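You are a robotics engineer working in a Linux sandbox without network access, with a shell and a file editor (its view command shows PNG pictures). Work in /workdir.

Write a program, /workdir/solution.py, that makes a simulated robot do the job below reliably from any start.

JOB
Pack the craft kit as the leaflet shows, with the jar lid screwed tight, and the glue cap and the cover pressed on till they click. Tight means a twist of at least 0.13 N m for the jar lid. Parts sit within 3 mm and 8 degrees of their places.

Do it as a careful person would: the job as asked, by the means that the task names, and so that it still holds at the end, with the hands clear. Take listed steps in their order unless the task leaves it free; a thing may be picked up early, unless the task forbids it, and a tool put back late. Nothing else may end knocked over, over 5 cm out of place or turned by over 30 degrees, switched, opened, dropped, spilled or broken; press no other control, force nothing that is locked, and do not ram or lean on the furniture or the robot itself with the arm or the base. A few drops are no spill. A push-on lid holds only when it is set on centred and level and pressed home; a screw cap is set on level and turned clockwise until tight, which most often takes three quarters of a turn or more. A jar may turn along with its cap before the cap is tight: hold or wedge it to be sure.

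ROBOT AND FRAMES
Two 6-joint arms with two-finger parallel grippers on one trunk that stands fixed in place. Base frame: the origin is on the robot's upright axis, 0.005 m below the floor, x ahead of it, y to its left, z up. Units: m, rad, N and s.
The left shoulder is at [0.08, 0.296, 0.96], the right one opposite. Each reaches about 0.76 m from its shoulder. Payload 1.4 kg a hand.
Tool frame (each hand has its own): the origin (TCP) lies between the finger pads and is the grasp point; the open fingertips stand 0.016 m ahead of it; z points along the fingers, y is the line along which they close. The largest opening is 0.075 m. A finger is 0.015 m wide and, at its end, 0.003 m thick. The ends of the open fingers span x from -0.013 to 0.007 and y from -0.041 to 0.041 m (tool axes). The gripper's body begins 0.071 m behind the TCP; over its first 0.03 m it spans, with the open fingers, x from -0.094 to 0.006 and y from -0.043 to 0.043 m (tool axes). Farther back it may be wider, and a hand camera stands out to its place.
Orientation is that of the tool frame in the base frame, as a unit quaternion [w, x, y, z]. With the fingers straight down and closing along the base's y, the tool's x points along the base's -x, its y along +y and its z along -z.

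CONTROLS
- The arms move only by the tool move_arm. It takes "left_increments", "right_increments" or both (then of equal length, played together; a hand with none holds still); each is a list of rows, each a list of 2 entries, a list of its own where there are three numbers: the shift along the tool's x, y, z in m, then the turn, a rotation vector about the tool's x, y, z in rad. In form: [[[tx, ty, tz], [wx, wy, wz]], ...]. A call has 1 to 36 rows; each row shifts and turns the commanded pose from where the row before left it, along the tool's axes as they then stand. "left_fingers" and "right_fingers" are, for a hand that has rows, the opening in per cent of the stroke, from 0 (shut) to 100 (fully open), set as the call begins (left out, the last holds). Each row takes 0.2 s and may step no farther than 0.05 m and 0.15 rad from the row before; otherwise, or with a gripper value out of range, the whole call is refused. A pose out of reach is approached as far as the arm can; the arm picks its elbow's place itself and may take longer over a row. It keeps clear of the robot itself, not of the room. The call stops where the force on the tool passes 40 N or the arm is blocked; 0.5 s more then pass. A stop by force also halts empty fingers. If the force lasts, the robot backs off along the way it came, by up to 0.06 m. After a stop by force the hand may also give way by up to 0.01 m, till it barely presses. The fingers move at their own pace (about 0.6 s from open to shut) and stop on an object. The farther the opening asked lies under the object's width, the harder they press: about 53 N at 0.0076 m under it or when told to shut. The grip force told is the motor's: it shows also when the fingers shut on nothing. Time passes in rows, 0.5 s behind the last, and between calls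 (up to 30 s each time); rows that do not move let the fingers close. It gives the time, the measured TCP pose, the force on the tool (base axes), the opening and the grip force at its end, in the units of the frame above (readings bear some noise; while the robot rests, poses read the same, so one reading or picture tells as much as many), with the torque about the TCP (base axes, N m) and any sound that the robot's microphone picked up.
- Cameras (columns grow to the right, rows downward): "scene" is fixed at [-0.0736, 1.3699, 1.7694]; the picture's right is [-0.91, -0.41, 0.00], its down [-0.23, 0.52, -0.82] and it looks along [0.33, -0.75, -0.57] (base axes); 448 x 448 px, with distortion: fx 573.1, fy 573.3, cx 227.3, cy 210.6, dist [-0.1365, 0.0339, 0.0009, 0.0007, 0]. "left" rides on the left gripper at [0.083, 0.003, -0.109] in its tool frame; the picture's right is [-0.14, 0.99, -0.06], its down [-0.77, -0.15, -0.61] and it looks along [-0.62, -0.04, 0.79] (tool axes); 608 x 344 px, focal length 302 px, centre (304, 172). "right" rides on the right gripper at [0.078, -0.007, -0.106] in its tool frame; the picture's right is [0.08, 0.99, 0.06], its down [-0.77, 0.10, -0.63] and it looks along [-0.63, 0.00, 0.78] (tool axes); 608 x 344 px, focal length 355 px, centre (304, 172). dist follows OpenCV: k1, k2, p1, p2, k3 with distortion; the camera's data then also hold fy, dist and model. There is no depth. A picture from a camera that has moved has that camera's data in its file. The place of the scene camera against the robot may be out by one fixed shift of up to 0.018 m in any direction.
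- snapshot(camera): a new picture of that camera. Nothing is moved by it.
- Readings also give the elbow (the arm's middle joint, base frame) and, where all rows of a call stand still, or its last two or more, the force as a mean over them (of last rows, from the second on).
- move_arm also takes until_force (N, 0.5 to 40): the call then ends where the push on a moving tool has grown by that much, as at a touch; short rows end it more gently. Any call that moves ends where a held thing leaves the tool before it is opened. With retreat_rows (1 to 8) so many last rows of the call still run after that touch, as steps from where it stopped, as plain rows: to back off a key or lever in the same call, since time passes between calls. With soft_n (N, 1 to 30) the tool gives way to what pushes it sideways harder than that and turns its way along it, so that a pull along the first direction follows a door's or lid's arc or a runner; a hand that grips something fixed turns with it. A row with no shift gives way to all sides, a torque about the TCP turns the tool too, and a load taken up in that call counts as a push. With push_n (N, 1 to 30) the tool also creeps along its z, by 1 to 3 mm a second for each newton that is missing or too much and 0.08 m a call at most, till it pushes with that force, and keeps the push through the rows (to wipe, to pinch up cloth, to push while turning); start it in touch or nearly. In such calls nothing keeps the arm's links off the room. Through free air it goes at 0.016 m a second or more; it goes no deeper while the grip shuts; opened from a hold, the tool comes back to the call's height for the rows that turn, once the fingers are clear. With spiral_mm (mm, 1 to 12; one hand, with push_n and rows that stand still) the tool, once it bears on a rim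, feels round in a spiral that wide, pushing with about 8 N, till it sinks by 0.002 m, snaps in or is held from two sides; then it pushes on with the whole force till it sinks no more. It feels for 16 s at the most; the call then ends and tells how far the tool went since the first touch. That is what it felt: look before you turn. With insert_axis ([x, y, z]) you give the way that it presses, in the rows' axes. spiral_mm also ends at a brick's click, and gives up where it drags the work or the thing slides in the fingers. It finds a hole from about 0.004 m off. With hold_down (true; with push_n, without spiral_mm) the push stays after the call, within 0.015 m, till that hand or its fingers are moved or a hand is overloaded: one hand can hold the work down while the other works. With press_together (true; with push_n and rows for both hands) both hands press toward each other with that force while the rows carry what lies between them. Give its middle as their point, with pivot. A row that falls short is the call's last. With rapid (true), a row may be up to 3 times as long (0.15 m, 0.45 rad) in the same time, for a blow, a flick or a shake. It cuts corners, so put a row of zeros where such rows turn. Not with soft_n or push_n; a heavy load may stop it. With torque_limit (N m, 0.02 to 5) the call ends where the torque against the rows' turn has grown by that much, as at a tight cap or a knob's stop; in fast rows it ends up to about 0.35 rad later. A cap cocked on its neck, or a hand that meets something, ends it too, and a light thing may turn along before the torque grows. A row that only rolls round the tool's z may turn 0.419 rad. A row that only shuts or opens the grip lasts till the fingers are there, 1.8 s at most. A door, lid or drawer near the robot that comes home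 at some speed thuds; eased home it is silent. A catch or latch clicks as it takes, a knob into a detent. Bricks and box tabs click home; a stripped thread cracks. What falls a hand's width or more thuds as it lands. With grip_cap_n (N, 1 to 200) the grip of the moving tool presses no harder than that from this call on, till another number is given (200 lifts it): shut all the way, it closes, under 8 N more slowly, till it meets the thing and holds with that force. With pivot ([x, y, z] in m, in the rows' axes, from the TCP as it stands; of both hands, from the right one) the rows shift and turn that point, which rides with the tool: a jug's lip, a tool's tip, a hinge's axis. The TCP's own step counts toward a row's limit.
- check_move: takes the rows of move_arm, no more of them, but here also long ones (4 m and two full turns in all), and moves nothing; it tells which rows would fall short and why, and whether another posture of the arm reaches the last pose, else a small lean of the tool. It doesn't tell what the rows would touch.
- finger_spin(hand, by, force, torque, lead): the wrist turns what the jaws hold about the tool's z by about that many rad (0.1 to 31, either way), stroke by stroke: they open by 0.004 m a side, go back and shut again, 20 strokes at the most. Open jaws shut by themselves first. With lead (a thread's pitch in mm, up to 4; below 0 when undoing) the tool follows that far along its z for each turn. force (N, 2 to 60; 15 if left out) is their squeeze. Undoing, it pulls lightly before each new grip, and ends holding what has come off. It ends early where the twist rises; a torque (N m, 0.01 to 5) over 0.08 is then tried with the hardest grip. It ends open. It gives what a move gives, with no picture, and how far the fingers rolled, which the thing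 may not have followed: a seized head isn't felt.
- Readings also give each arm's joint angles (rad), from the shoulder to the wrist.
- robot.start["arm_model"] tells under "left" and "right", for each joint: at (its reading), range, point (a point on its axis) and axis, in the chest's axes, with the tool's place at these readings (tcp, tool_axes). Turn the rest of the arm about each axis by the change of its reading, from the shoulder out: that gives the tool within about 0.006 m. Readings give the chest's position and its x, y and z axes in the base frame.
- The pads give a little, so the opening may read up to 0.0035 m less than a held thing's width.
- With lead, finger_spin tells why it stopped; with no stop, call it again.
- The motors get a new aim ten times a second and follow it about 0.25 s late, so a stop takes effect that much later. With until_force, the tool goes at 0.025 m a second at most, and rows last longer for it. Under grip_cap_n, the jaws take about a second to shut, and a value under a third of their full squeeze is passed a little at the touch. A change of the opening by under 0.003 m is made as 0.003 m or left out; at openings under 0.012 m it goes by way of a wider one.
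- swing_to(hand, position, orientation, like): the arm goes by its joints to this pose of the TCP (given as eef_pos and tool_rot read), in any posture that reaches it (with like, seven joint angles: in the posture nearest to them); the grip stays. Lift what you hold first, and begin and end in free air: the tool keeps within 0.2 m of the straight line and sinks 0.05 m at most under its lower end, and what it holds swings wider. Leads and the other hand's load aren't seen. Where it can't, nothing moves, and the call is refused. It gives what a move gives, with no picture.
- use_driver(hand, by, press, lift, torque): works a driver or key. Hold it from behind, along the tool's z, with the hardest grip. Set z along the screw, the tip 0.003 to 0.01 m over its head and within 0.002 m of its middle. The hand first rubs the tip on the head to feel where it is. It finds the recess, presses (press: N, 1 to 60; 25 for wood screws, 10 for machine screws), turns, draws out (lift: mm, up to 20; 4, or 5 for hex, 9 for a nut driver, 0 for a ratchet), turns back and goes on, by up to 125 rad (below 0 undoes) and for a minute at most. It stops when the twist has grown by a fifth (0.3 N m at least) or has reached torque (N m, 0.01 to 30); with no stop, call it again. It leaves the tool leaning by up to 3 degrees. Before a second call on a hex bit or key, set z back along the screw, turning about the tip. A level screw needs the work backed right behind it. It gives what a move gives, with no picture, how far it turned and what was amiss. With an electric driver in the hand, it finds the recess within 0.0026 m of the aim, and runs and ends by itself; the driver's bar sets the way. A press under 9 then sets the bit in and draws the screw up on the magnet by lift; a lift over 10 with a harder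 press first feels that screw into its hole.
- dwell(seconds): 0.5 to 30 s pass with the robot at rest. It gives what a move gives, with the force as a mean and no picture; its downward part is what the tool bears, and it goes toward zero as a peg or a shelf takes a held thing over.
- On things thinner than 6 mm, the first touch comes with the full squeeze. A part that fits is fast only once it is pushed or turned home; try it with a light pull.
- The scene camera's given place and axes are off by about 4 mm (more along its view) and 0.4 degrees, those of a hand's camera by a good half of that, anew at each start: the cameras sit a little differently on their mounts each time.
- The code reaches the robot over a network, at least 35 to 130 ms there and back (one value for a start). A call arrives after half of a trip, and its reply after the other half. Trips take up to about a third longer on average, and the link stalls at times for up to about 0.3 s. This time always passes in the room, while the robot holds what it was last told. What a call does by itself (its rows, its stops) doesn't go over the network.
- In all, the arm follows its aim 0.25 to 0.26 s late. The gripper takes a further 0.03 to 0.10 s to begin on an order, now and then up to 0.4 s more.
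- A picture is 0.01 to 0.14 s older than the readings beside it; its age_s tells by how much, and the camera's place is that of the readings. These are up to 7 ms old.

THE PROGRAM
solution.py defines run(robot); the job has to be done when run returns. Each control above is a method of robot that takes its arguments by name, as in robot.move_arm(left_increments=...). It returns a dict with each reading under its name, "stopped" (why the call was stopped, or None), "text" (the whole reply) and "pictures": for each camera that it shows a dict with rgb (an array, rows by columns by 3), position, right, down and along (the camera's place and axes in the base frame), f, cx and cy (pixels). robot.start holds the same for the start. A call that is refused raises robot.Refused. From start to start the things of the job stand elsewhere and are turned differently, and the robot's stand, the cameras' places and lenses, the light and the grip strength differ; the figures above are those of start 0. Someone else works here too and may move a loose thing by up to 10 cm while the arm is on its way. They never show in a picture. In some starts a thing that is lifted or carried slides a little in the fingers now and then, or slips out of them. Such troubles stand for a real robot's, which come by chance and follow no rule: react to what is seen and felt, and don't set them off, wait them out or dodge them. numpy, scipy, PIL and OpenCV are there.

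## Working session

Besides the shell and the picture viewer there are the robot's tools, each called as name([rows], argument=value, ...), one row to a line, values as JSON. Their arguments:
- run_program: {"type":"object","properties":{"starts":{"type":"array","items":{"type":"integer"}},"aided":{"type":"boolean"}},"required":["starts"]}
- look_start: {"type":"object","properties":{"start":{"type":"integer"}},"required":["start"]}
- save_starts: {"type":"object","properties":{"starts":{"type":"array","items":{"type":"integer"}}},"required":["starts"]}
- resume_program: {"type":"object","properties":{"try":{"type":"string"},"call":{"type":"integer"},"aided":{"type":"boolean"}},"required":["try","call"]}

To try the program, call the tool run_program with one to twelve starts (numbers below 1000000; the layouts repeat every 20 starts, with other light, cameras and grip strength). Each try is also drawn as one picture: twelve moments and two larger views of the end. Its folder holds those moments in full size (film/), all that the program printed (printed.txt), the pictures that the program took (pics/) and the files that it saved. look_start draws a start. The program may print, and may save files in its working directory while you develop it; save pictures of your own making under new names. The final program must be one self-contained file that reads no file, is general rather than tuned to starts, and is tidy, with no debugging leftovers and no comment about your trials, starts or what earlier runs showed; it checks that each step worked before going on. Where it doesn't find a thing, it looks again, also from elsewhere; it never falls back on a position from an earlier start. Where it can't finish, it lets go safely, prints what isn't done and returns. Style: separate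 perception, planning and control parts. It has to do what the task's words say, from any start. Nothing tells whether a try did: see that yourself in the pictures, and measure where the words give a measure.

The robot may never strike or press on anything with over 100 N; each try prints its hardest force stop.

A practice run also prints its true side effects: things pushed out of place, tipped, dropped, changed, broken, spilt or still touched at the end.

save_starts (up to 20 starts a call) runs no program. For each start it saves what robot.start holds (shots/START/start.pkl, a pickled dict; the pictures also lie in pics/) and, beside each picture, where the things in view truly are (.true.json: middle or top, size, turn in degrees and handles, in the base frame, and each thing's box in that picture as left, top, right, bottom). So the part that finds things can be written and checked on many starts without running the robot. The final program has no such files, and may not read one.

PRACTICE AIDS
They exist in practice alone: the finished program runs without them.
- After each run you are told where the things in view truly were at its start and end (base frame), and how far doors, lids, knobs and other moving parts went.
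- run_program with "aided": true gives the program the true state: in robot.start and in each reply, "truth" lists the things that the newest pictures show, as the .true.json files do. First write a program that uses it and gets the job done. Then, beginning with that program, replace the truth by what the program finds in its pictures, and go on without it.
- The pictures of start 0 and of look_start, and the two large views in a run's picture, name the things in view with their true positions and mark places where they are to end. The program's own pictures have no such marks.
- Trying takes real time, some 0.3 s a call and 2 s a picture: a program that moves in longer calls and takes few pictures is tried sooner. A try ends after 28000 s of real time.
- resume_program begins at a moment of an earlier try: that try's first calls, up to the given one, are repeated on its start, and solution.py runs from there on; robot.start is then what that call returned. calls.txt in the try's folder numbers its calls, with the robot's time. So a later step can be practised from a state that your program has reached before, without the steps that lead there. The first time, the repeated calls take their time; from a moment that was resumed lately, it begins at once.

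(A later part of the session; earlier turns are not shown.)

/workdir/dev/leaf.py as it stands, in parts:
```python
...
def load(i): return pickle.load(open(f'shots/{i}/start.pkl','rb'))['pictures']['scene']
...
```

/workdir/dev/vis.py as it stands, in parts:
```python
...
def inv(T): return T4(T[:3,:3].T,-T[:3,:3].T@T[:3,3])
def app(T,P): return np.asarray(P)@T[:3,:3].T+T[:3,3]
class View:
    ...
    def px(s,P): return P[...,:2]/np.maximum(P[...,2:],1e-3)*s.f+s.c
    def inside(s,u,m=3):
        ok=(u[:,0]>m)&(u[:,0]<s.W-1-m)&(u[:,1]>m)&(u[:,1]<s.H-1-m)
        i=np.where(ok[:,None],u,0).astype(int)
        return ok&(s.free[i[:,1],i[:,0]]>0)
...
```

View /workdir/v/a.png

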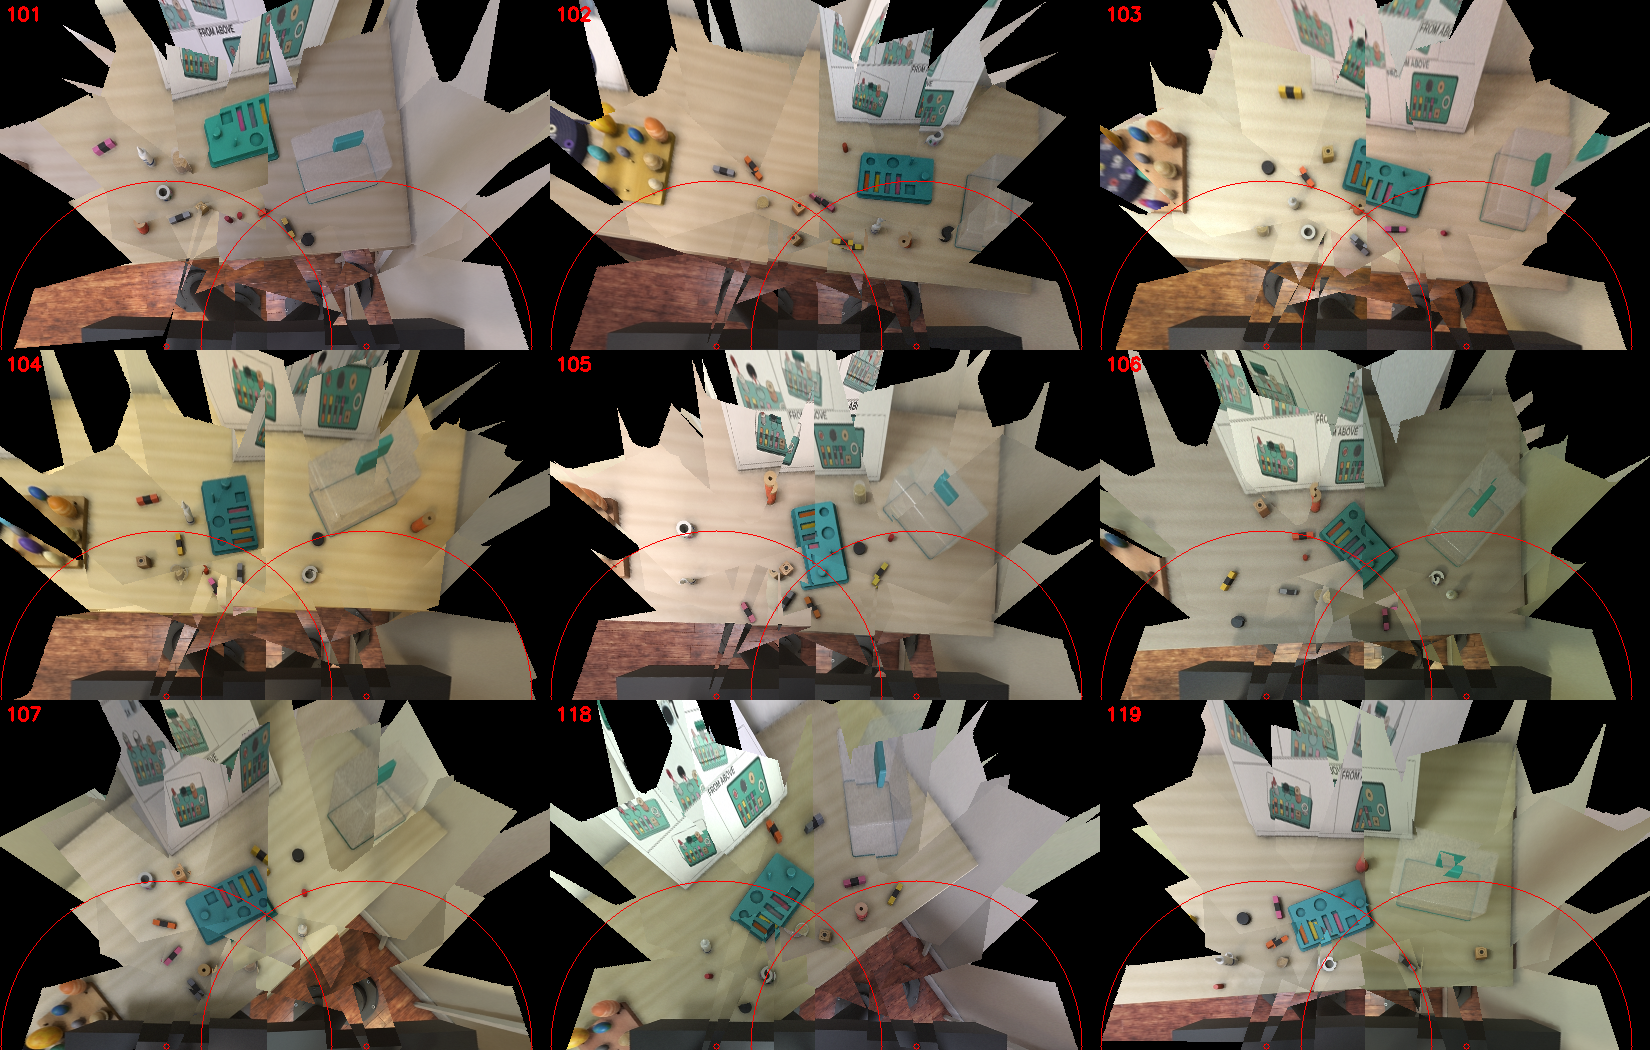

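```bash
cd /workdir; ls; ls dev runs; cat dev/kin.py dev/xlib.py
```

```text
dev
pics
runs
shots
solution.py
start0
v
dev:
__pycache__
ba.pkl
ba.py
crops.py
fing.py
hand.py
kin.py
leaf.py
mont.py
ortho.py
ov.py
rect.py
vis.py
xlib.py

runs:
002_start1
004_start0
006_start17
006_start19
007_start20
008_start20
009_start21
010_start100
010_start101
010_start102
010_start103
010_start104
010_start105
010_start106
010_start107
010_start118
010_start119
import numpy as np
from scipy.spatial.transform import Rotation as Rot
def q2R(q): return Rot.from_quat([q[1],q[2],q[3],q[0]]).as_matrix()
def rv(v): return Rot.from_rotvec(v).as_matrix()
def logR(R): return Rot.from_matrix(R).as_rotvec()
def Rz(a): return rv([0,0,a])
def Ry(a): return rv([0,a,0])
def Rx(a): return rv([a,0,0])
DOWN=np.diag([-1.,1,-1])
def tool(head,lean=0,side=0): return Rz(head)@Ry(-lean)@Rx(side)@DOWN
L1,L2,L3,L4,OFF,E0=0.264,0.2522,0.0739,0.1664,0.044,0.24
class Kin:
    def __init__(s,h,m):
        s.m=m; s.sg=-1 if h=='left' else 1
        s.root=np.array([0.06,-0.3*s.sg,0.96]); s.rng=np.array(m['range'])
    def fk(s,q):
        m=s.m; R=np.eye(3); t=np.zeros(3)
        for a,p,q0,qq in zip(m['axis'],m['point'],m['at'],q):
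            Ri=rv(np.array(a)*(qq-q0)); p=np.array(p)
            t=t+R@(p-Ri@p); R=R@Ri
        return R@np.array(m['tcp'])+t+[0,0,0.96], R@np.array(m['tool_axes']).T
    def ik(s,p,R):
        W=p-OFF*R[:,0]-L4*R[:,2]-s.root
        yaw=np.arctan2(W[1],W[0]); M=Rz(-yaw)@R
        z=M[:,2]; side=np.arcsin(np.clip(z[1],-1,1)); ph=np.arctan2(z[0],z[2])%(2*np.pi)
        r=np.hypot(W[0],W[1])-0.02-L3*np.sin(ph); h=W[2]-L3*np.cos(ph)
        c=(r*r+h*h-L1*L1-L2*L2)/(2*L1*L2)
        if abs(c)>1: return None
        e=np.arccos(c); q1=np.arctan2(r,h)-np.arctan2(L2*np.sin(e),L1+L2*np.cos(e))
        N=(Ry(ph)@Rx(-side)).T@M
        roll=np.arctan2(N[1,0],N[0,0])
        return np.array([s.sg*yaw,q1,0,e+E0,ph-q1-e-E0,np.pi/2-s.sg*side,s.sg*roll])
    def ok(s,p,R,m=0.02):
        q=s.ik(p,R)
        if q is None or q[3]<E0+0.15: return False
        i=[0,1,3,4,5,6]
        return bool(np.all(q[i]>s.rng[i,0]+m) and np.all(q[i]<s.rng[i,1]-m))
if __name__=='__main__':
    import pickle
    st=pickle.load(open('shots/0/start.pkl','rb')); L=pickle.load(open('runs/004_start0/log.pkl','rb'))
    for h in('left','right'):
        K=Kin(h,st['arm_model'][h])
        for r in L:
            if 'time' not in r: continue
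            p=np.array(r[h+'_eef_pos']);R=q2R(r[h+'_tool_rot']);q=np.array(r[h+'_joint angles'])
            p2,R2=K.fk(q); q2=K.ik(p,R)
            if h=='left' or r is L[26] or r is L[0]: print(h,np.round((p2-p)*1000,1),np.round(np.degrees(logR(R2@R.T)),2),None if q2 is None else np.round(q2-q,3))
import numpy as np,pickle,time
from kin import *
class X:
    def __init__(s,robot,quiet=False):
        s.r=robot; s.st=dict(robot.start); s.K={h:Kin(h,robot.start['arm_model'][h]) for h in('left','right')} if 'arm_model' in robot.start else {h:Kin(h,pickle.load(open('/workdir/shots/0/start.pkl','rb'))['arm_model'][h]) for h in('left','right')}
        s.shots=[]; s.T={}; s.quiet=quiet; s.note(robot.start)
    def note(s,r):
        if 'time' in r: s.st=r
        n=0
        for t in r.get('truth') or []:
            if t['name']=='chalk pastel':
                c=np.array(t['centre']); ks=[k for k in s.T if k.startswith('chalk')]
                k=min(ks,key=lambda k:np.linalg.norm(s.T[k]['centre']-c),default=None)
                if k is None or (np.linalg.norm(s.T[k]['centre']-c)>0.01 and len(ks)<4): k='chalk%d'%len(ks)
                s.T[k]=t
            else: s.T[t['name']]=t
    def pose(s,h): return np.array(s.st[h+'_eef_pos']),q2R(s.st[h+'_tool_rot'])
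    def c(s,n): return np.array(s.T[n]['centre'])
    def extra(s,r): 
        base=('time','left_','right_','chest','left joints allow','right joints allow')
        return ' | '.join(l for l in r['text'].split('\n') if not l.startswith(base))
    def show(s,h,tag=''):
        r=s.st
        print(f"{tag} t={r['time']} p={r[h+'_eef_pos']} F={r[h+'_wrist_force']} M={r[h+'_moment']} o={r[h+'_opening']} g={r[h+'_gripper_force']} {s.extra(r)}")
    def rows(s,h,rows,f=None,**kw):
        if f is not None: kw[h+'_fingers']=f
        r=s.r.move_arm(**{h+'_increments':rows},**kw); s.note(r); return r
    def still(s,h,n=1,f=None,**kw): return s.rows(h,[[[0,0,0],[0,0,0]]]*n,f,**kw)
    def go(s,h,p,R=None,v=0.04,w_=0.13,f=None,**kw):
        p0,R0=s.pose(h); p=np.array(p,float)
        if R is None: R=R0
        w=logR(R0.T@R)
        n=int(max(np.linalg.norm(p-p0)/v,np.linalg.norm(w)/w_))+1
        rows=[];Rc=R0
        for i in range(n):
            rows.append([(Rc.T@(p-p0)/n).tolist(),(w/n).tolist()]); Rc=Rc@rv(w/n)
            if not s.K[h].ok(p0+(p-p0)*(i+1)/n,Rc,0.0): print('UNREACH',h,np.round(p,3),i,n); return None
        r=s.rows(h,rows,f,**kw)
        if not s.quiet or s.extra(r): print('go',h,np.round(p,3),'err',np.round(1000*(r[h+'_eef_pos']-p),1),np.round(np.degrees(logR(q2R(r[h+'_tool_rot'])@R.T)),1),r[h+'_wrist_force'],s.extra(r))
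        return r
    def snap(s,c,tag=''):
        r=s.r.snapshot(camera=c); s.note(r)
        s.shots.append(dict(cam=c,tag=tag,pic=r['pictures'][c],truth=r.get('truth'),st={k:v for k,v in s.st.items() if k not in('pictures','truth','text')}))
        return r['pictures'][c]
    def head(s,h,p):
        d=np.array(p)-s.K[h].root; return np.arctan2(d[1],d[0])
    def save(s): pickle.dump(s.shots,open('shots.pkl','wb'))
def goq(x,h,q1,f=None,settle=2):
    K=x.K[h]; q0=np.array(x.st[h+'_joint angles']); q1=np.array(q1)
    P=[K.fk(q0+(q1-q0)*s) for s in np.linspace(0,1,11)]
    L=max(max(np.linalg.norm(a[0]-b[0])/0.045,np.linalg.norm(logR(a[1].T@b[1]))/0.14) for a,b in zip(P,P[1:]))*10
    n=int(L)+1; w=np.r_[0.4,np.ones(n),0.5,0.2]; s=np.r_[0,np.cumsum(w)/w.sum()]
    P=[K.fk(q0+(q1-q0)*t) for t in s]
    rows=[[(a[1].T@(b[0]-a[0])).tolist(),logR(a[1].T@b[1]).tolist()] for a,b in zip(P,P[1:])]+[[[0,0,0],[0,0,0]]]*settle
    for i in range(0,len(rows),36):
        r=x.rows(h,rows[i:i+36],f)
        if x.extra(r): print('goq',h,np.round(q1,2),x.extra(r))
        if r['stopped']: break
```

```bash
cd /workdir; cat dev/vis.py dev/ba.py; cat solution.py
```

```text
import cv2,numpy as np
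from kin import *
def T4(R,t):
    T=np.eye(4); T[:3,:3]=R; T[:3,3]=t; return T
def inv(T): return T4(T[:3,:3].T,-T[:3,:3].T@T[:3,3])
def app(T,P): return np.asarray(P)@T[:3,:3].T+T[:3,3]
class View:
    def __init__(s,pic,st=None,h=None):
        s.rgb=pic['rgb']; s.f=pic['f']; s.c=np.array([pic['cx']-0.5,pic['cy']-0.5])
        M=np.array([pic['right'],pic['down'],pic['along']]).T; U,_,V=np.linalg.svd(M)
        s.T=T4(U@V,pic['position']); s.H,s.W=s.rgb.shape[:2]
        s.im=cv2.GaussianBlur(s.rgb.astype(np.float32),(0,0),0.6)
        s.free=np.ones((s.H,s.W),np.uint8)
        if h in('left','right'):
            s.tool=T4(q2R(st[h+'_tool_rot']),st[h+'_eef_pos']); s.mount=inv(s.tool)@s.T; s.q=np.array(st[h+'_joint angles'])
            o=st[h+'_opening']/2; A=inv(s.mount)
            hulls=[[[x,sy*(o+y),z] for x,y,z in [(0.002,0,0.017),(-0.002,0,0.017),(0.002,0.002,0.017),(0.008,0,-0.01),(0.008,0.01,-0.015),(0.008,0.028,-0.06),(0.008,0.028,-0.07),(0.008,0,-0.06),(-0.06,0,-0.06)]] for sy in(-1,1)]
            hulls.append([[x,y,z] for x in(0.008,-0.094) for y in(-0.066,0.066) for z in(-0.063,-0.09)])
            for P in hulls: cv2.fillConvexPoly(s.free,cv2.convexHull(s.px(app(A,P)).astype(np.int32)),0)
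            s.free=cv2.erode(s.free,cv2.getStructuringElement(cv2.MORPH_ELLIPSE,(25,25)))
    def px(s,P): return P[...,:2]/np.maximum(P[...,2:],1e-3)*s.f+s.c
    def inside(s,u,m=3):
        ok=(u[:,0]>m)&(u[:,0]<s.W-1-m)&(u[:,1]>m)&(u[:,1]<s.H-1-m)
        i=np.where(ok[:,None],u,0).astype(int)
        return ok&(s.free[i[:,1],i[:,0]]>0)
    def profiles(s,u,n,r,step=0.5):
        d=np.arange(-r-step,r+step*1.5,step); t=np.stack([-n[:,1],n[:,0]],1); v=0
        for k in(-1.5,0,1.5):
            g=((u+k*t)[:,None]+d[None,:,None]*n[:,None]).astype(np.float32)
            v=v+cv2.remap(s.im,g[...,0],g[...,1],cv2.INTER_LINEAR,borderMode=cv2.BORDER_REPLICATE)/3
        return d[1:-1],(v[:,2:]-v[:,:-2])/(2*step),v[:,1:-1]
def normals(v,A,P,T):
    u=v.px(app(A,P)); t=v.px(app(A,P+1e-4*T))-u; t/=np.linalg.norm(t,axis=1,keepdims=True)+1e-12
    return u,np.stack([t[:,1],-t[:,0]],1)
def match(v,u,n,sig,thr=1.5):
    d,g,val=v.profiles(u,n,max(2.5,np.ceil(2.5*sig))); m=np.linalg.norm(g,axis=2)
    pk=(m[:,1:-1]>=m[:,:-2])&(m[:,1:-1]>m[:,2:])&(m[:,1:-1]>thr)
    sc=np.where(pk,m[:,1:-1]/(m[:,1:-1]+8)*np.exp(-0.5*(d[1:-1]/sig)**2),0)
    k=sc.argmax(1)+1; i=np.arange(len(u)); a,b,c=m[i,k-1],m[i,k],m[i,k+1]
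    off=d[k]+0.5*np.clip(0.5*(a-c)/np.minimum(a-2*b+c,-1e-6),-1,1)
    return off,sc.max(1)
def rrect(cx,cy,w,h,r,z,step=2.0):
    P=[];T=[]
    for k,(a,b) in enumerate([(w,h),(h,w)]*2):
        M=Rz(k*np.pi/2); n=max(0,int(round((b-2*r)/step)))if b-2*r>0.5 else 0
        n=NFIX.setdefault((round(cx/6),round(cy/6),KEY[0],k,0),n)
        if n:
            y=((np.arange(n)+.5)/n-.5)*(b-2*r-(2 if r==0 else 0))
            P.append(np.stack([y*0+a/2,y,y*0],1)@M.T);T.append(np.tile(M[:,1],(n,1)))
        n=NFIX.setdefault((round(cx/6),round(cy/6),KEY[0],k,1),int(round(r*np.pi/2/step)))
        if n:
            t=(np.arange(n)+.5)/n*np.pi/2
            P.append(np.stack([a/2-r+r*np.cos(t),b/2-r+r*np.sin(t),t*0],1)@M.T);T.append(np.stack([-np.sin(t),np.cos(t),t*0],1)@M.T)
    return np.vstack(P)+[cx,cy,z],np.vstack(T)
NFIX={};KEY=[0]
import pickle,sys
sys.path.insert(0,'/workdir/dev')
from vis import *
G0=dict(W=230,H=144,rl=8,zl=7,dw=216,dh=129,rd=6,zd=15,zf=7,s0=-88,sp=32,sy=-23,sw=16,sl=65,kw=11,kl=50,ch=1.0,qx=43,qy=-38,qw=30,jx=-18,jy=37,jr=18,bx=-80,by=39,br=13,px=38,py=38,pr=3.5,pz=39,hx=79,hy=0,hr=11,hz=28)
def feats(g):
    F=[('deck',0,0,g['dw'],g['dh'],g['rd'],g['zd']),('deckfoot',0,0,g['dw'],g['dh'],g['rd'],g['zl']),('ledge',0,0,g['W'],g['H'],g['rl'],g['zl']),('foot',0,0,g['W'],g['H'],g['rl'],0)]
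    holes=[(g['s0']+i*g['sp'],g['sy'],g['sw'],g['sl'],0) for i in range(4)]+[(g['qx'],g['qy'],g['qw'],g['qw'],0),(g['jx'],g['jy'],2*g['jr'],2*g['jr'],g['jr']),(g['bx'],g['by'],2*g['br'],2*g['br'],g['br'])]
    for x,y,w,h,r in holes:
        F+=[('rim',x,y,w,h,r,g['zd']-g['ch']),('floor',x,y,w,h,r,g['zf'])]
    for i in range(4): F.append(('strip',g['s0']+i*g['sp'],g['sy'],g['kw'],g['kl'],0,g['zf']))
    pegs=[(g[k+'x'],g[k+'y'],g[k+'r'],g[k+'z']) for k in 'ph']
    for x,y,r,z in pegs: F+=[('pegtop',x,y,2*r,2*r,r,z),('pegfoot',x,y,2*r,2*r,r,g['zd'])]
    return F,holes,pegs
F0=feats(G0)[0]
def edges(g,cam):
    F,holes,pegs=feats(g);P=[];T=[];K=[]
    for i,f in enumerate(F):
        KEY[0]=i; p,t=rrect(0,0,*f[3:]); p=p+[f[1],f[2],0];P.append(p);T.append(t);K+=[f[0]]*len(p)
    for x,y,r,z in pegs:
        d=cam[:2]-[x,y];L=np.linalg.norm(d);a=np.arctan2(d[1],d[0]);b=np.arccos(min(1,r/L))
        for s in(-1,1):
            zz=g['zd']+(z-g['zd'])*np.linspace(.1,.9,10)
            P.append(np.stack([zz*0+x+r*np.cos(a+s*b),zz*0+y+r*np.sin(a+s*b),zz],1));T.append(np.tile([0,0,1.],(10,1)));K+=['pegside']*10
    return np.vstack(P),np.vstack(T),np.array(K)
def sd(P,x,y,w,h,r):
    q=np.abs(P[...,:2]-[x,y])-[w/2-r,h/2-r]
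    return np.linalg.norm(np.maximum(q,0),axis=-1)+np.minimum(q.max(-1),0)-r
def visible(g,P,cam):
    F,holes,pegs=feats(g)
    d=cam-P;d/=np.linalg.norm(d,axis=1,keepdims=True)
    Q=P[:,None]+d[:,None]*np.r_[np.arange(1,14,1.),np.arange(14,50,3)][None,:,None]
    e=0.15
    h=np.where(sd(Q,*F[2][1:6])<-e,g['zl'],-1);h=np.where(sd(Q,*F[0][1:6])<-e,g['zd'],h)
    for o in holes:
        s=sd(Q,*o); h=np.where(s<e,g['zf']-1,np.minimum(h,g['zd']-g['ch']+s*0.5))
    for x,y,r,z in pegs: h=np.where(sd(Q,x,y,2*r,2*r,r)<-e,z,h)
    return (Q[...,2]>h).all(1)
def setup(v,A,g,sc):
    cam=inv(A)[:3,3]/sc; P,T,K=edges(g,cam)
    ok=v.inside(v.px(app(A,P*sc))); ok[ok]=visible(g,P[ok],cam)
    return P*sc,T,K,ok
def step(v,A,P,T,sig):
    u,n=normals(v,A,P,T); off,w=match(v,u,n,sig); C=app(A,P)
    N=np.c_[n,-(n*C[:,:2]).sum(1)/C[:,2]]*(v.f/C[:,2:]); c=C.mean(0)
    J=np.c_[N,np.cross(C-c,N)]
    lam=np.diag([1/0.003**2]*3+[1/0.03**2]*3)*sig**2*3
    x=np.linalg.solve((J.T*w)@J+lam,(J.T*w)@off); R=rv(x[3:])
    return T4(R,c-R@c+x[:3])@A,w.mean()
def track(v,A,g,sc,wide=True):
    best=None
    P,T,K,ok=setup(v,A,g,sc)
    starts=[A]
    if wide:
        gx=cv2.Sobel(v.im,-1,1,0)/8;gy=cv2.Sobel(v.im,-1,0,1)/8
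        a,b,c=(gx*gx).sum(2),(gx*gy).sum(2),(gy*gy).sum(2);nn=(a+c+25)
        E=cv2.GaussianBlur(np.dstack([(a-c)/nn,2*b/nn])*v.free[...,None],(0,0),2)
        cand=[]
        for rz in(-.06,-.03,0,.03,.06):
          for k in (0.96,1,1.04):
            c0=app(A,P[ok]).mean(0); R=rv(c0/np.linalg.norm(c0)*rz); B=T4(R,c0*(k-1))@A
            u,n=normals(v,B,P[ok],T[ok]); o=np.stack([n[:,0]**2-n[:,1]**2,2*n[:,0]*n[:,1]],1)
            D=np.stack(np.meshgrid(np.arange(-40,41,2),np.arange(-40,41,2)),-1).reshape(-1,2)
            U=(u[None]+D[:,None]+.5).astype(int); S=(E[np.clip(U[...,1],0,v.H-1),np.clip(U[...,0],0,v.W-1)]*o).sum((1,2))
            j=S.argmax(); cand.append((S[j],T4(np.eye(3),np.r_[D[j]*c0[2]/v.f,0])@B))
        starts=[c[1] for c in sorted(cand,key=lambda c:-c[0])[:4]]
    for B in starts:
        for sigs in(((5,5,4,4,3,3),(3,2,2,2,1.5,1.5,1,1,1,1)) if wide else ((1.5,1,1,1,1),)):
            P,T,K,ok=setup(v,B,g,sc)
            for sig in sigs: B,q=step(v,B,P[ok],T[ok],sig)
        if best is None or q>best[1]: best=B,q
    return best
def draw(v,A,g,sc,k=2):
    im=cv2.resize(v.rgb[:,:,::-1],None,fx=k,fy=k,interpolation=cv2.INTER_CUBIC); P,T,K,ok=setup(v,A,g,sc)
    for u in v.px(app(A,P[ok])): cv2.circle(im,tuple(np.round(((u+.5)*k-.5)*16).astype(int)),12,(0,0,255),-1,cv2.LINE_AA,4)
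    return im[::-1,::-1]
def bundle(V,g,fixed,its=6,sig=1.0):
    names=[k for k in g if k not in fixed]
    for it in range(its):
        H=np.eye(len(names))*2;b=np.zeros(len(names));res={}
        for v in V:
            v.A,v.q_=track(v,v.A,g,v.sc,False)
            P,T,K,ok=setup(v,v.A,g,v.sc);P=P[ok];u,n=normals(v,v.A,P,T[ok]);off,w=match(v,u,n,sig);C=app(v.A,P)
            N=np.c_[n,-(n*C[:,:2]).sum(1)/C[:,2]]*(v.f/C[:,2:]);J=np.c_[N,np.cross(C,N)];cam=inv(v.A)[:3,3]/v.sc
            D=np.stack([(((edges({**g,k:g[k]+0.01},cam)[0][ok]*v.sc-P)/0.01)@v.A[:3,:3].T*N).sum(1) for k in names],1)
            D=D-J@np.linalg.solve((J.T*w)@J,(J.T*w)@D)
            H+=(D.T*w)@D;b+=(D.T*w)@off
            for k in set(K): res.setdefault(str(k),[]).append(np.c_[off,w][K[ok]==k])
        x=np.linalg.solve(H,b)
        for k,d in zip(names,x): g[k]+=d
    print({k:round(float(x),2) for k,x in g.items()})
    print({k:(round(float(np.sqrt(np.average(np.vstack(r)[:,0]**2,weights=np.vstack(r)[:,1]))),2),round(float(np.vstack(r)[:,1].mean()),2)) for k,r in res.items()})
if __name__=='__main__':
    V=[];g=dict(G0)
    for r in('006_start17','006_start19'):
        for s in pickle.load(open(f'runs/{r}/shots.pkl','rb')):
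            if s['tag']!='base': continue
            v=View(s['pic'],s['st'],s['cam']);t=[t for t in s['truth'] if t['name']=='kit base'][0]
            v.sc=t['size'][0]/230; v.B=T4(Rz(np.radians(t['yaw'])),[*t['centre'][:2],t['foot_top_z'][0]])
            v.A,q=track(v,inv(v.T)@v.B,g,v.sc);V.append(v)
    for sig in (2.5,1.5,1.0):
        bundle(V,g,['W'],5,sig)
        for v in V:
            A,q=track(v,inv(v.T)@v.B,g,v.sc)
            if q>v.q_+0.01: v.A=A
    for v in V:
        true=v.B@inv(v.A)@inv(v.mount); E=inv(v.tool)@true
        print(round(v.q_,2),'tool',np.round(E[:3,3]*1000,1),np.round(np.degrees(logR(E[:3,:3])),1),'world',np.round((true-v.tool)[:3,3]*1000,1),np.round(v.q,2))
    pickle.dump((V,g),open('dev/ba.pkl','wb'))
    cv2.imwrite('v/a.png',np.vstack([draw(V[i],V[i].A,g,V[i].sc,3)[300:] for i in(12,26)]))
import sys; sys.path.insert(0,'/workdir/dev')
from xlib import *
def run(robot):
    x=X(robot,True); rng=np.random.default_rng(int(robot.start['pictures']['left']['f']*10))
    def conf(h,yaw,r,z,lean,roll):
        K=x.K[h]; yaw*=K.sg; roll*=K.sg
        R=tool(yaw,lean)@Rz(roll); w=K.root+Rz(yaw)@[r,0,0]; p=w+0.24*R[:,2]+0.044*R[:,0]; p[2]=z
        assert K.ok(p,R),(h,yaw,r,z,lean,roll)
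        return K.ik(p,R)
    try:
        for c in ('scene','left','right'):
            x.shots.append(dict(cam=c,tag='start',pic=robot.start['pictures'][c],truth=robot.start['truth'],st={k:v for k,v in robot.start.items() if k not in('pictures','truth','text')}))
        for h in('left','right'): goq(x,h,conf(h,0.25,0.2,1.02,0.15,0),f=100)
        x.snap('scene','parked')
        for h in('left','right'):
            x.snap(h,'park')
            for a in [(0.25,0.27,0.99,0,-1.5),(0.25,0.27,0.99,0,0),(0.25,0.27,0.99,0,1.5),(0.8,0.33,0.98,0,1.2),(0.8,0.3,0.99,0,-0.7),(0.6,0.42,0.96,0.1,0.3),(0.25,0.42,0.96,0.1,0.6)]:
                goq(x,h,conf(h,*a),f=4); x.snap(h,'survey')
            b=x.c('kit base'); z0=x.T['kit base']['foot_top_z'][0]; K=x.K[h]
            n=0
            for k in range(5000):
                R=tool(x.head(h,b)+rng.uniform(-0.7,0.7),rng.uniform(-0.2,0.7))@Rz(rng.uniform(-1.9,1.9)); a=rng.uniform(0.33,0.5)
                p=b-R@(np.array([0.08,0,-0.107])+rng.uniform(0.2,0.36)*np.array([-np.sin(a),rng.uniform(-.3,.3),np.cos(a)]))
                cam=p+R@[0.1,0,-0.11]
                if not K.ok(p,R,0.08) or min(p[2],cam[2])<z0+0.15 or p[0]>b[0]+0.05 or cam[0]<0.23: continue
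                q=K.ik(p,R)
                if q[0]<0.22 or q[3]<0.7 or abs(p[1])>0.28: continue
                goq(x,h,q,f=int(rng.choice([20,50,100]))); x.snap(h,'base'); n+=1
                if n==5: break
            for n,t in list(x.T.items()):
                c=x.c(n)
                if 'ball' in n or n in('kit base','leaflet') or (c[1]>0)!=(h=='left') or c[1]<-0.3 or c[0]<0.3 or c[1]>0.45: continue
                d=np.linalg.norm((c-K.root)[:2]); lean=np.clip((d-0.42)*3.5,0,0.8)
                if d>0.6: continue
                R=tool(x.head(h,c),lean); top=t['foot_top_z'][1]; hi=np.array([c[0],c[1],z0+0.15])
                if not K.ok(hi,R): continue
                goq(x,h,K.ik(hi,R),f=80,settle=0)
                cam=c+R@[0.1,0,-0.11]
                if n=='kit cover' or np.linalg.norm((cam-x.c('kit cover'))[:2])<0.18 or np.linalg.norm((c-x.c('kit cover'))[:2])<0.2: x.still(h,2); x.snap(h,n); continue
                if x.go(h,[c[0],c[1],max(top+0.03,z0+0.05+lean*0.02)],R): x.still(h); x.snap(h,n)
                x.go(h,hi,R)
            goq(x,h,conf(h,0.25,0.2,1.02,0.15,0))
        x.snap('scene','end')
    finally: x.save()
```

View /workdir/start0/pics/000_scene.png

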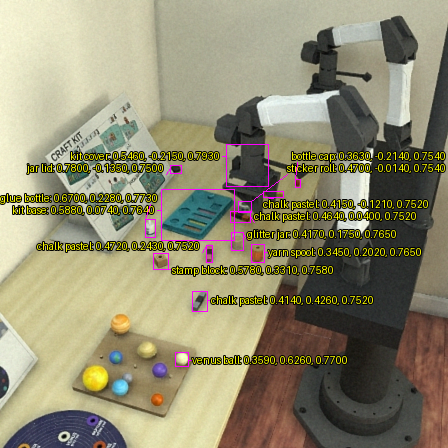

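```bash
cd /workdir; cat dev/mont.py; cat > dev/ls.py <<'E'
import pickle,sys,numpy as np,cv2
S=pickle.load(open(f'/workdir/runs/{sys.argv[1]}/shots.pkl','rb'))
print([(i,s['cam'][0],s['tag']) for i,s in enumerate(S)])
print(S[0]['truth'][0]); print({k:v for k,v in S[5]['pic'].items() if k!='rgb'}); print(S[5]['st'].keys())
E
python dev/ls.py 010_start101; python - <<'E'
import pickle,numpy as np,cv2
S=pickle.load(open('/workdir/runs/010_start101/shots.pkl','rb'))
ims=[s['pic']['rgb'][::-1,::-1,::-1] for s in S if s['cam']!='scene']
sel=[ims[i] for i in (4,5,6,9,11,15,16,17,18)]
cv2.imwrite('/workdir/v/a.png',np.vstack([np.hstack(sel[i:i+3]) for i in (0,3,6)]))
E
```

```text
import sys,cv2,numpy as np,os
# mont.py out cols scale rot files...
out,cols,sc,rot=sys.argv[1],int(sys.argv[2]),float(sys.argv[3]),int(sys.argv[4])
ims=[]
for f in sys.argv[5:]:
    im=cv2.imread(f)
    if rot: im=im[::-1,::-1]
    if im.shape[:2]!=(344,608):
        k=344/im.shape[0]; im=cv2.resize(im,None,fx=k,fy=k); t=np.zeros((344,608,3),np.uint8); t[:,:min(608,im.shape[1])]=im[:344,:608]; im=t
    im=cv2.resize(im,None,fx=sc,fy=sc,interpolation=cv2.INTER_CUBIC if sc>1 else cv2.INTER_AREA)
    cv2.putText(im,os.path.basename(f)[:-4],(4,14),0,0.45,(0,0,255),1)
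    ims.append(im)
while len(ims)%cols: ims.append(ims[0]*0)
cv2.imwrite(out,np.vstack([np.hstack(ims[i:i+cols]) for i in range(0,len(ims),cols)]))
[(0, 's', 'start'), (1, 'l', 'start'), (2, 'r', 'start'), (3, 's', 'parked'), (4, 'l', 'park'), (5, 'l', 'survey'), (6, 'l', 'survey'), (7, 'l', 'survey'), (8, 'l', 'survey'), (9, 'l', 'survey'), (10, 'l', 'survey'), (11, 'l', 'survey'), (12, 'l', 'base'), (13, 'l', 'base'), (14, 'l', 'base'), (15, 'l', 'base'), (16, 'l', 'base'), (17, 'l', 'chalk0'), (18, 'l', 'chalk2'), (19, 'l', 'glue bottle'), (20, 'l', 'glitter jar'), (21, 'l', 'yarn spool'), (22, 'l', 'sticker roll'), (23, 'l', 'stamp block'), (24, 'l', 'bottle cap'), (25, 'r', 'park'), (26, 'r', 'survey'), (27, 'r', 'survey'), (28, 'r', 'survey'), (29, 'r', 'survey'), (30, 'r', 'survey'), (31, 'r', 'survey'), (32, 'r', 'survey'), (33, 'r', 'base'), (34, 'r', 'base'), (35, 'r', 'base'), (36, 'r', 'base'), (37, 'r', 'base'), (38, 'r', 'chalk1'), (39, 'r', 'jar lid'), (40, 'r', 'kit cover'), (41, 's', 'end')]
{'name': 'kit base', 'centre': [0.67, 0.086, 0.75], 'size': [0.227, 0.142, 0.039], 'yaw': 104.0, 'tilt': 0, 'foot_top_z': [0.73, 0.769]}
{'position': array([0.3459, 0.3541, 1.0988]), 'right': array([ 0.9623, -0.2609, -0.0764]), 'down': array([-0.1446, -0.7291,  0.6689]), 'along': array([-0.2302, -0.6327, -0.7394]), 'f': 360.5, 'cx': 304.0, 'cy': 172.0, 'age_s': 0.049}
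dict_keys(['stopped', 'time', 'left_eef_pos', 'left_tool_rot', 'left_wrist_force', 'left_mean force', 'left_moment', 'left_opening', 'left_gripper_force', 'left_joint angles', 'left_elbow', 'right_eef_pos', 'right_tool_rot', 'right_wrist_force', 'right_mean force', 'right_moment', 'right_opening', 'right_gripper_force', 'right_joint angles', 'right_elbow', "left joints allow a turn about the tool's z of", 'chest position', 'chest axes'])
```

View /workdir/v/a.png

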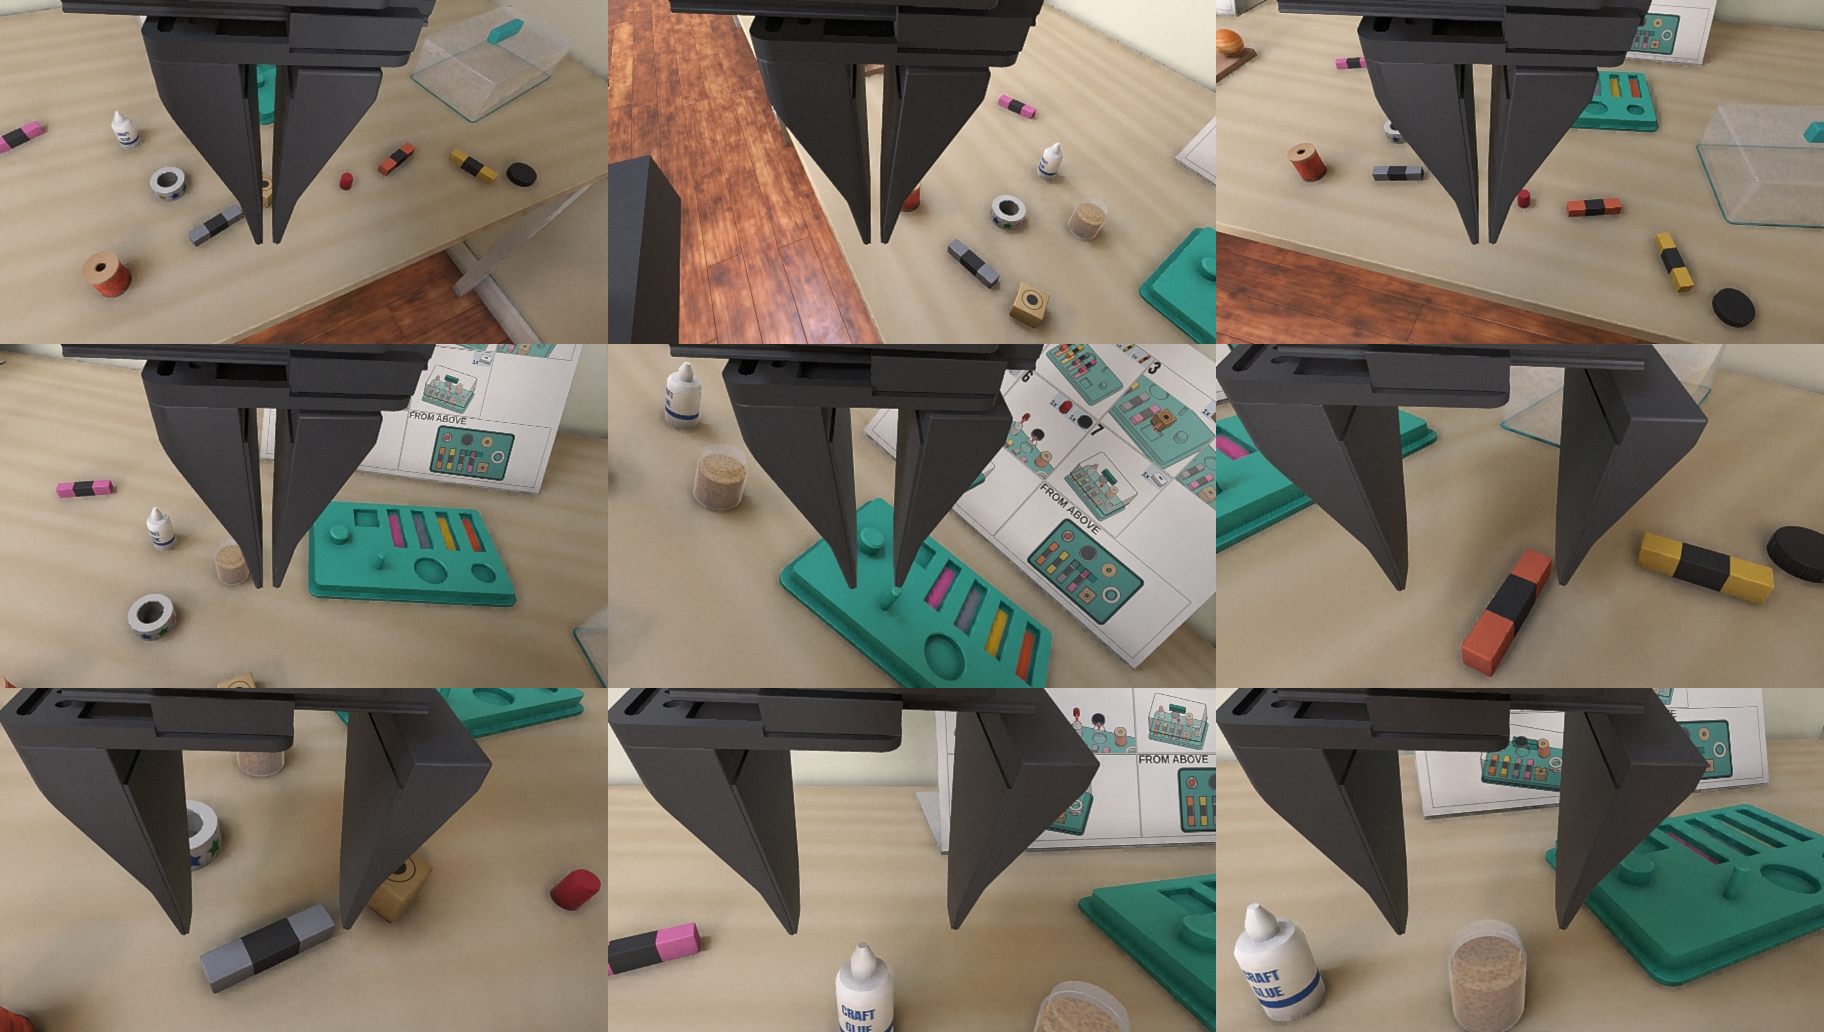

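```bash
cd /workdir; cat > dev/zoom.py <<'E'
import pickle,sys,numpy as np,cv2,glob
sys.path.insert(0,'/workdir/dev')
from vis import *
best={}
for f in sorted(glob.glob('/workdir/runs/010_*/shots.pkl'))+glob.glob('/workdir/runs/006_*/shots.pkl'):
    for s in pickle.load(open(f,'rb')):
        if s['cam']=='scene' or s['tag'] in('start','survey','park'): continue
        v=View(s['pic'],s['st'],s['cam'])
        for t in s['truth']:
            C=app(inv(v.T),t['centre']); u=v.px(C); r=v.f/C[2]*(max(t['size'])*0.55)
            if C[2]<0 or not v.inside(u+r*np.array([[1,1],[1,-1],[-1,1],[-1,-1],[0,0]])*.8).all(): continue
            R=r+18; k=360/(2*R); M=np.array([[-k,0,180+k*u[0]],[0,-k,180+k*u[1]]])
            best.setdefault(t['name'],[]).append((v.f/C[2],cv2.warpAffine(v.rgb[:,:,::-1].copy(),M,(360,360),flags=cv2.INTER_CUBIC)))
ims=[]
for n in ['glue bottle','glitter jar','yarn spool','sticker roll','stamp block','bottle cap','jar lid','chalk pastel']:
    L=sorted(best[n],key=lambda a:-a[0]); ims+=[a[1] for a in L[:2]]
ims=ims[:15]
cv2.imwrite('/workdir/v/a.png',np.vstack([np.hstack(ims[i:i+5]) for i in (0,5,10)]))
E
python dev/zoom.py
```

```text
(no output)
```

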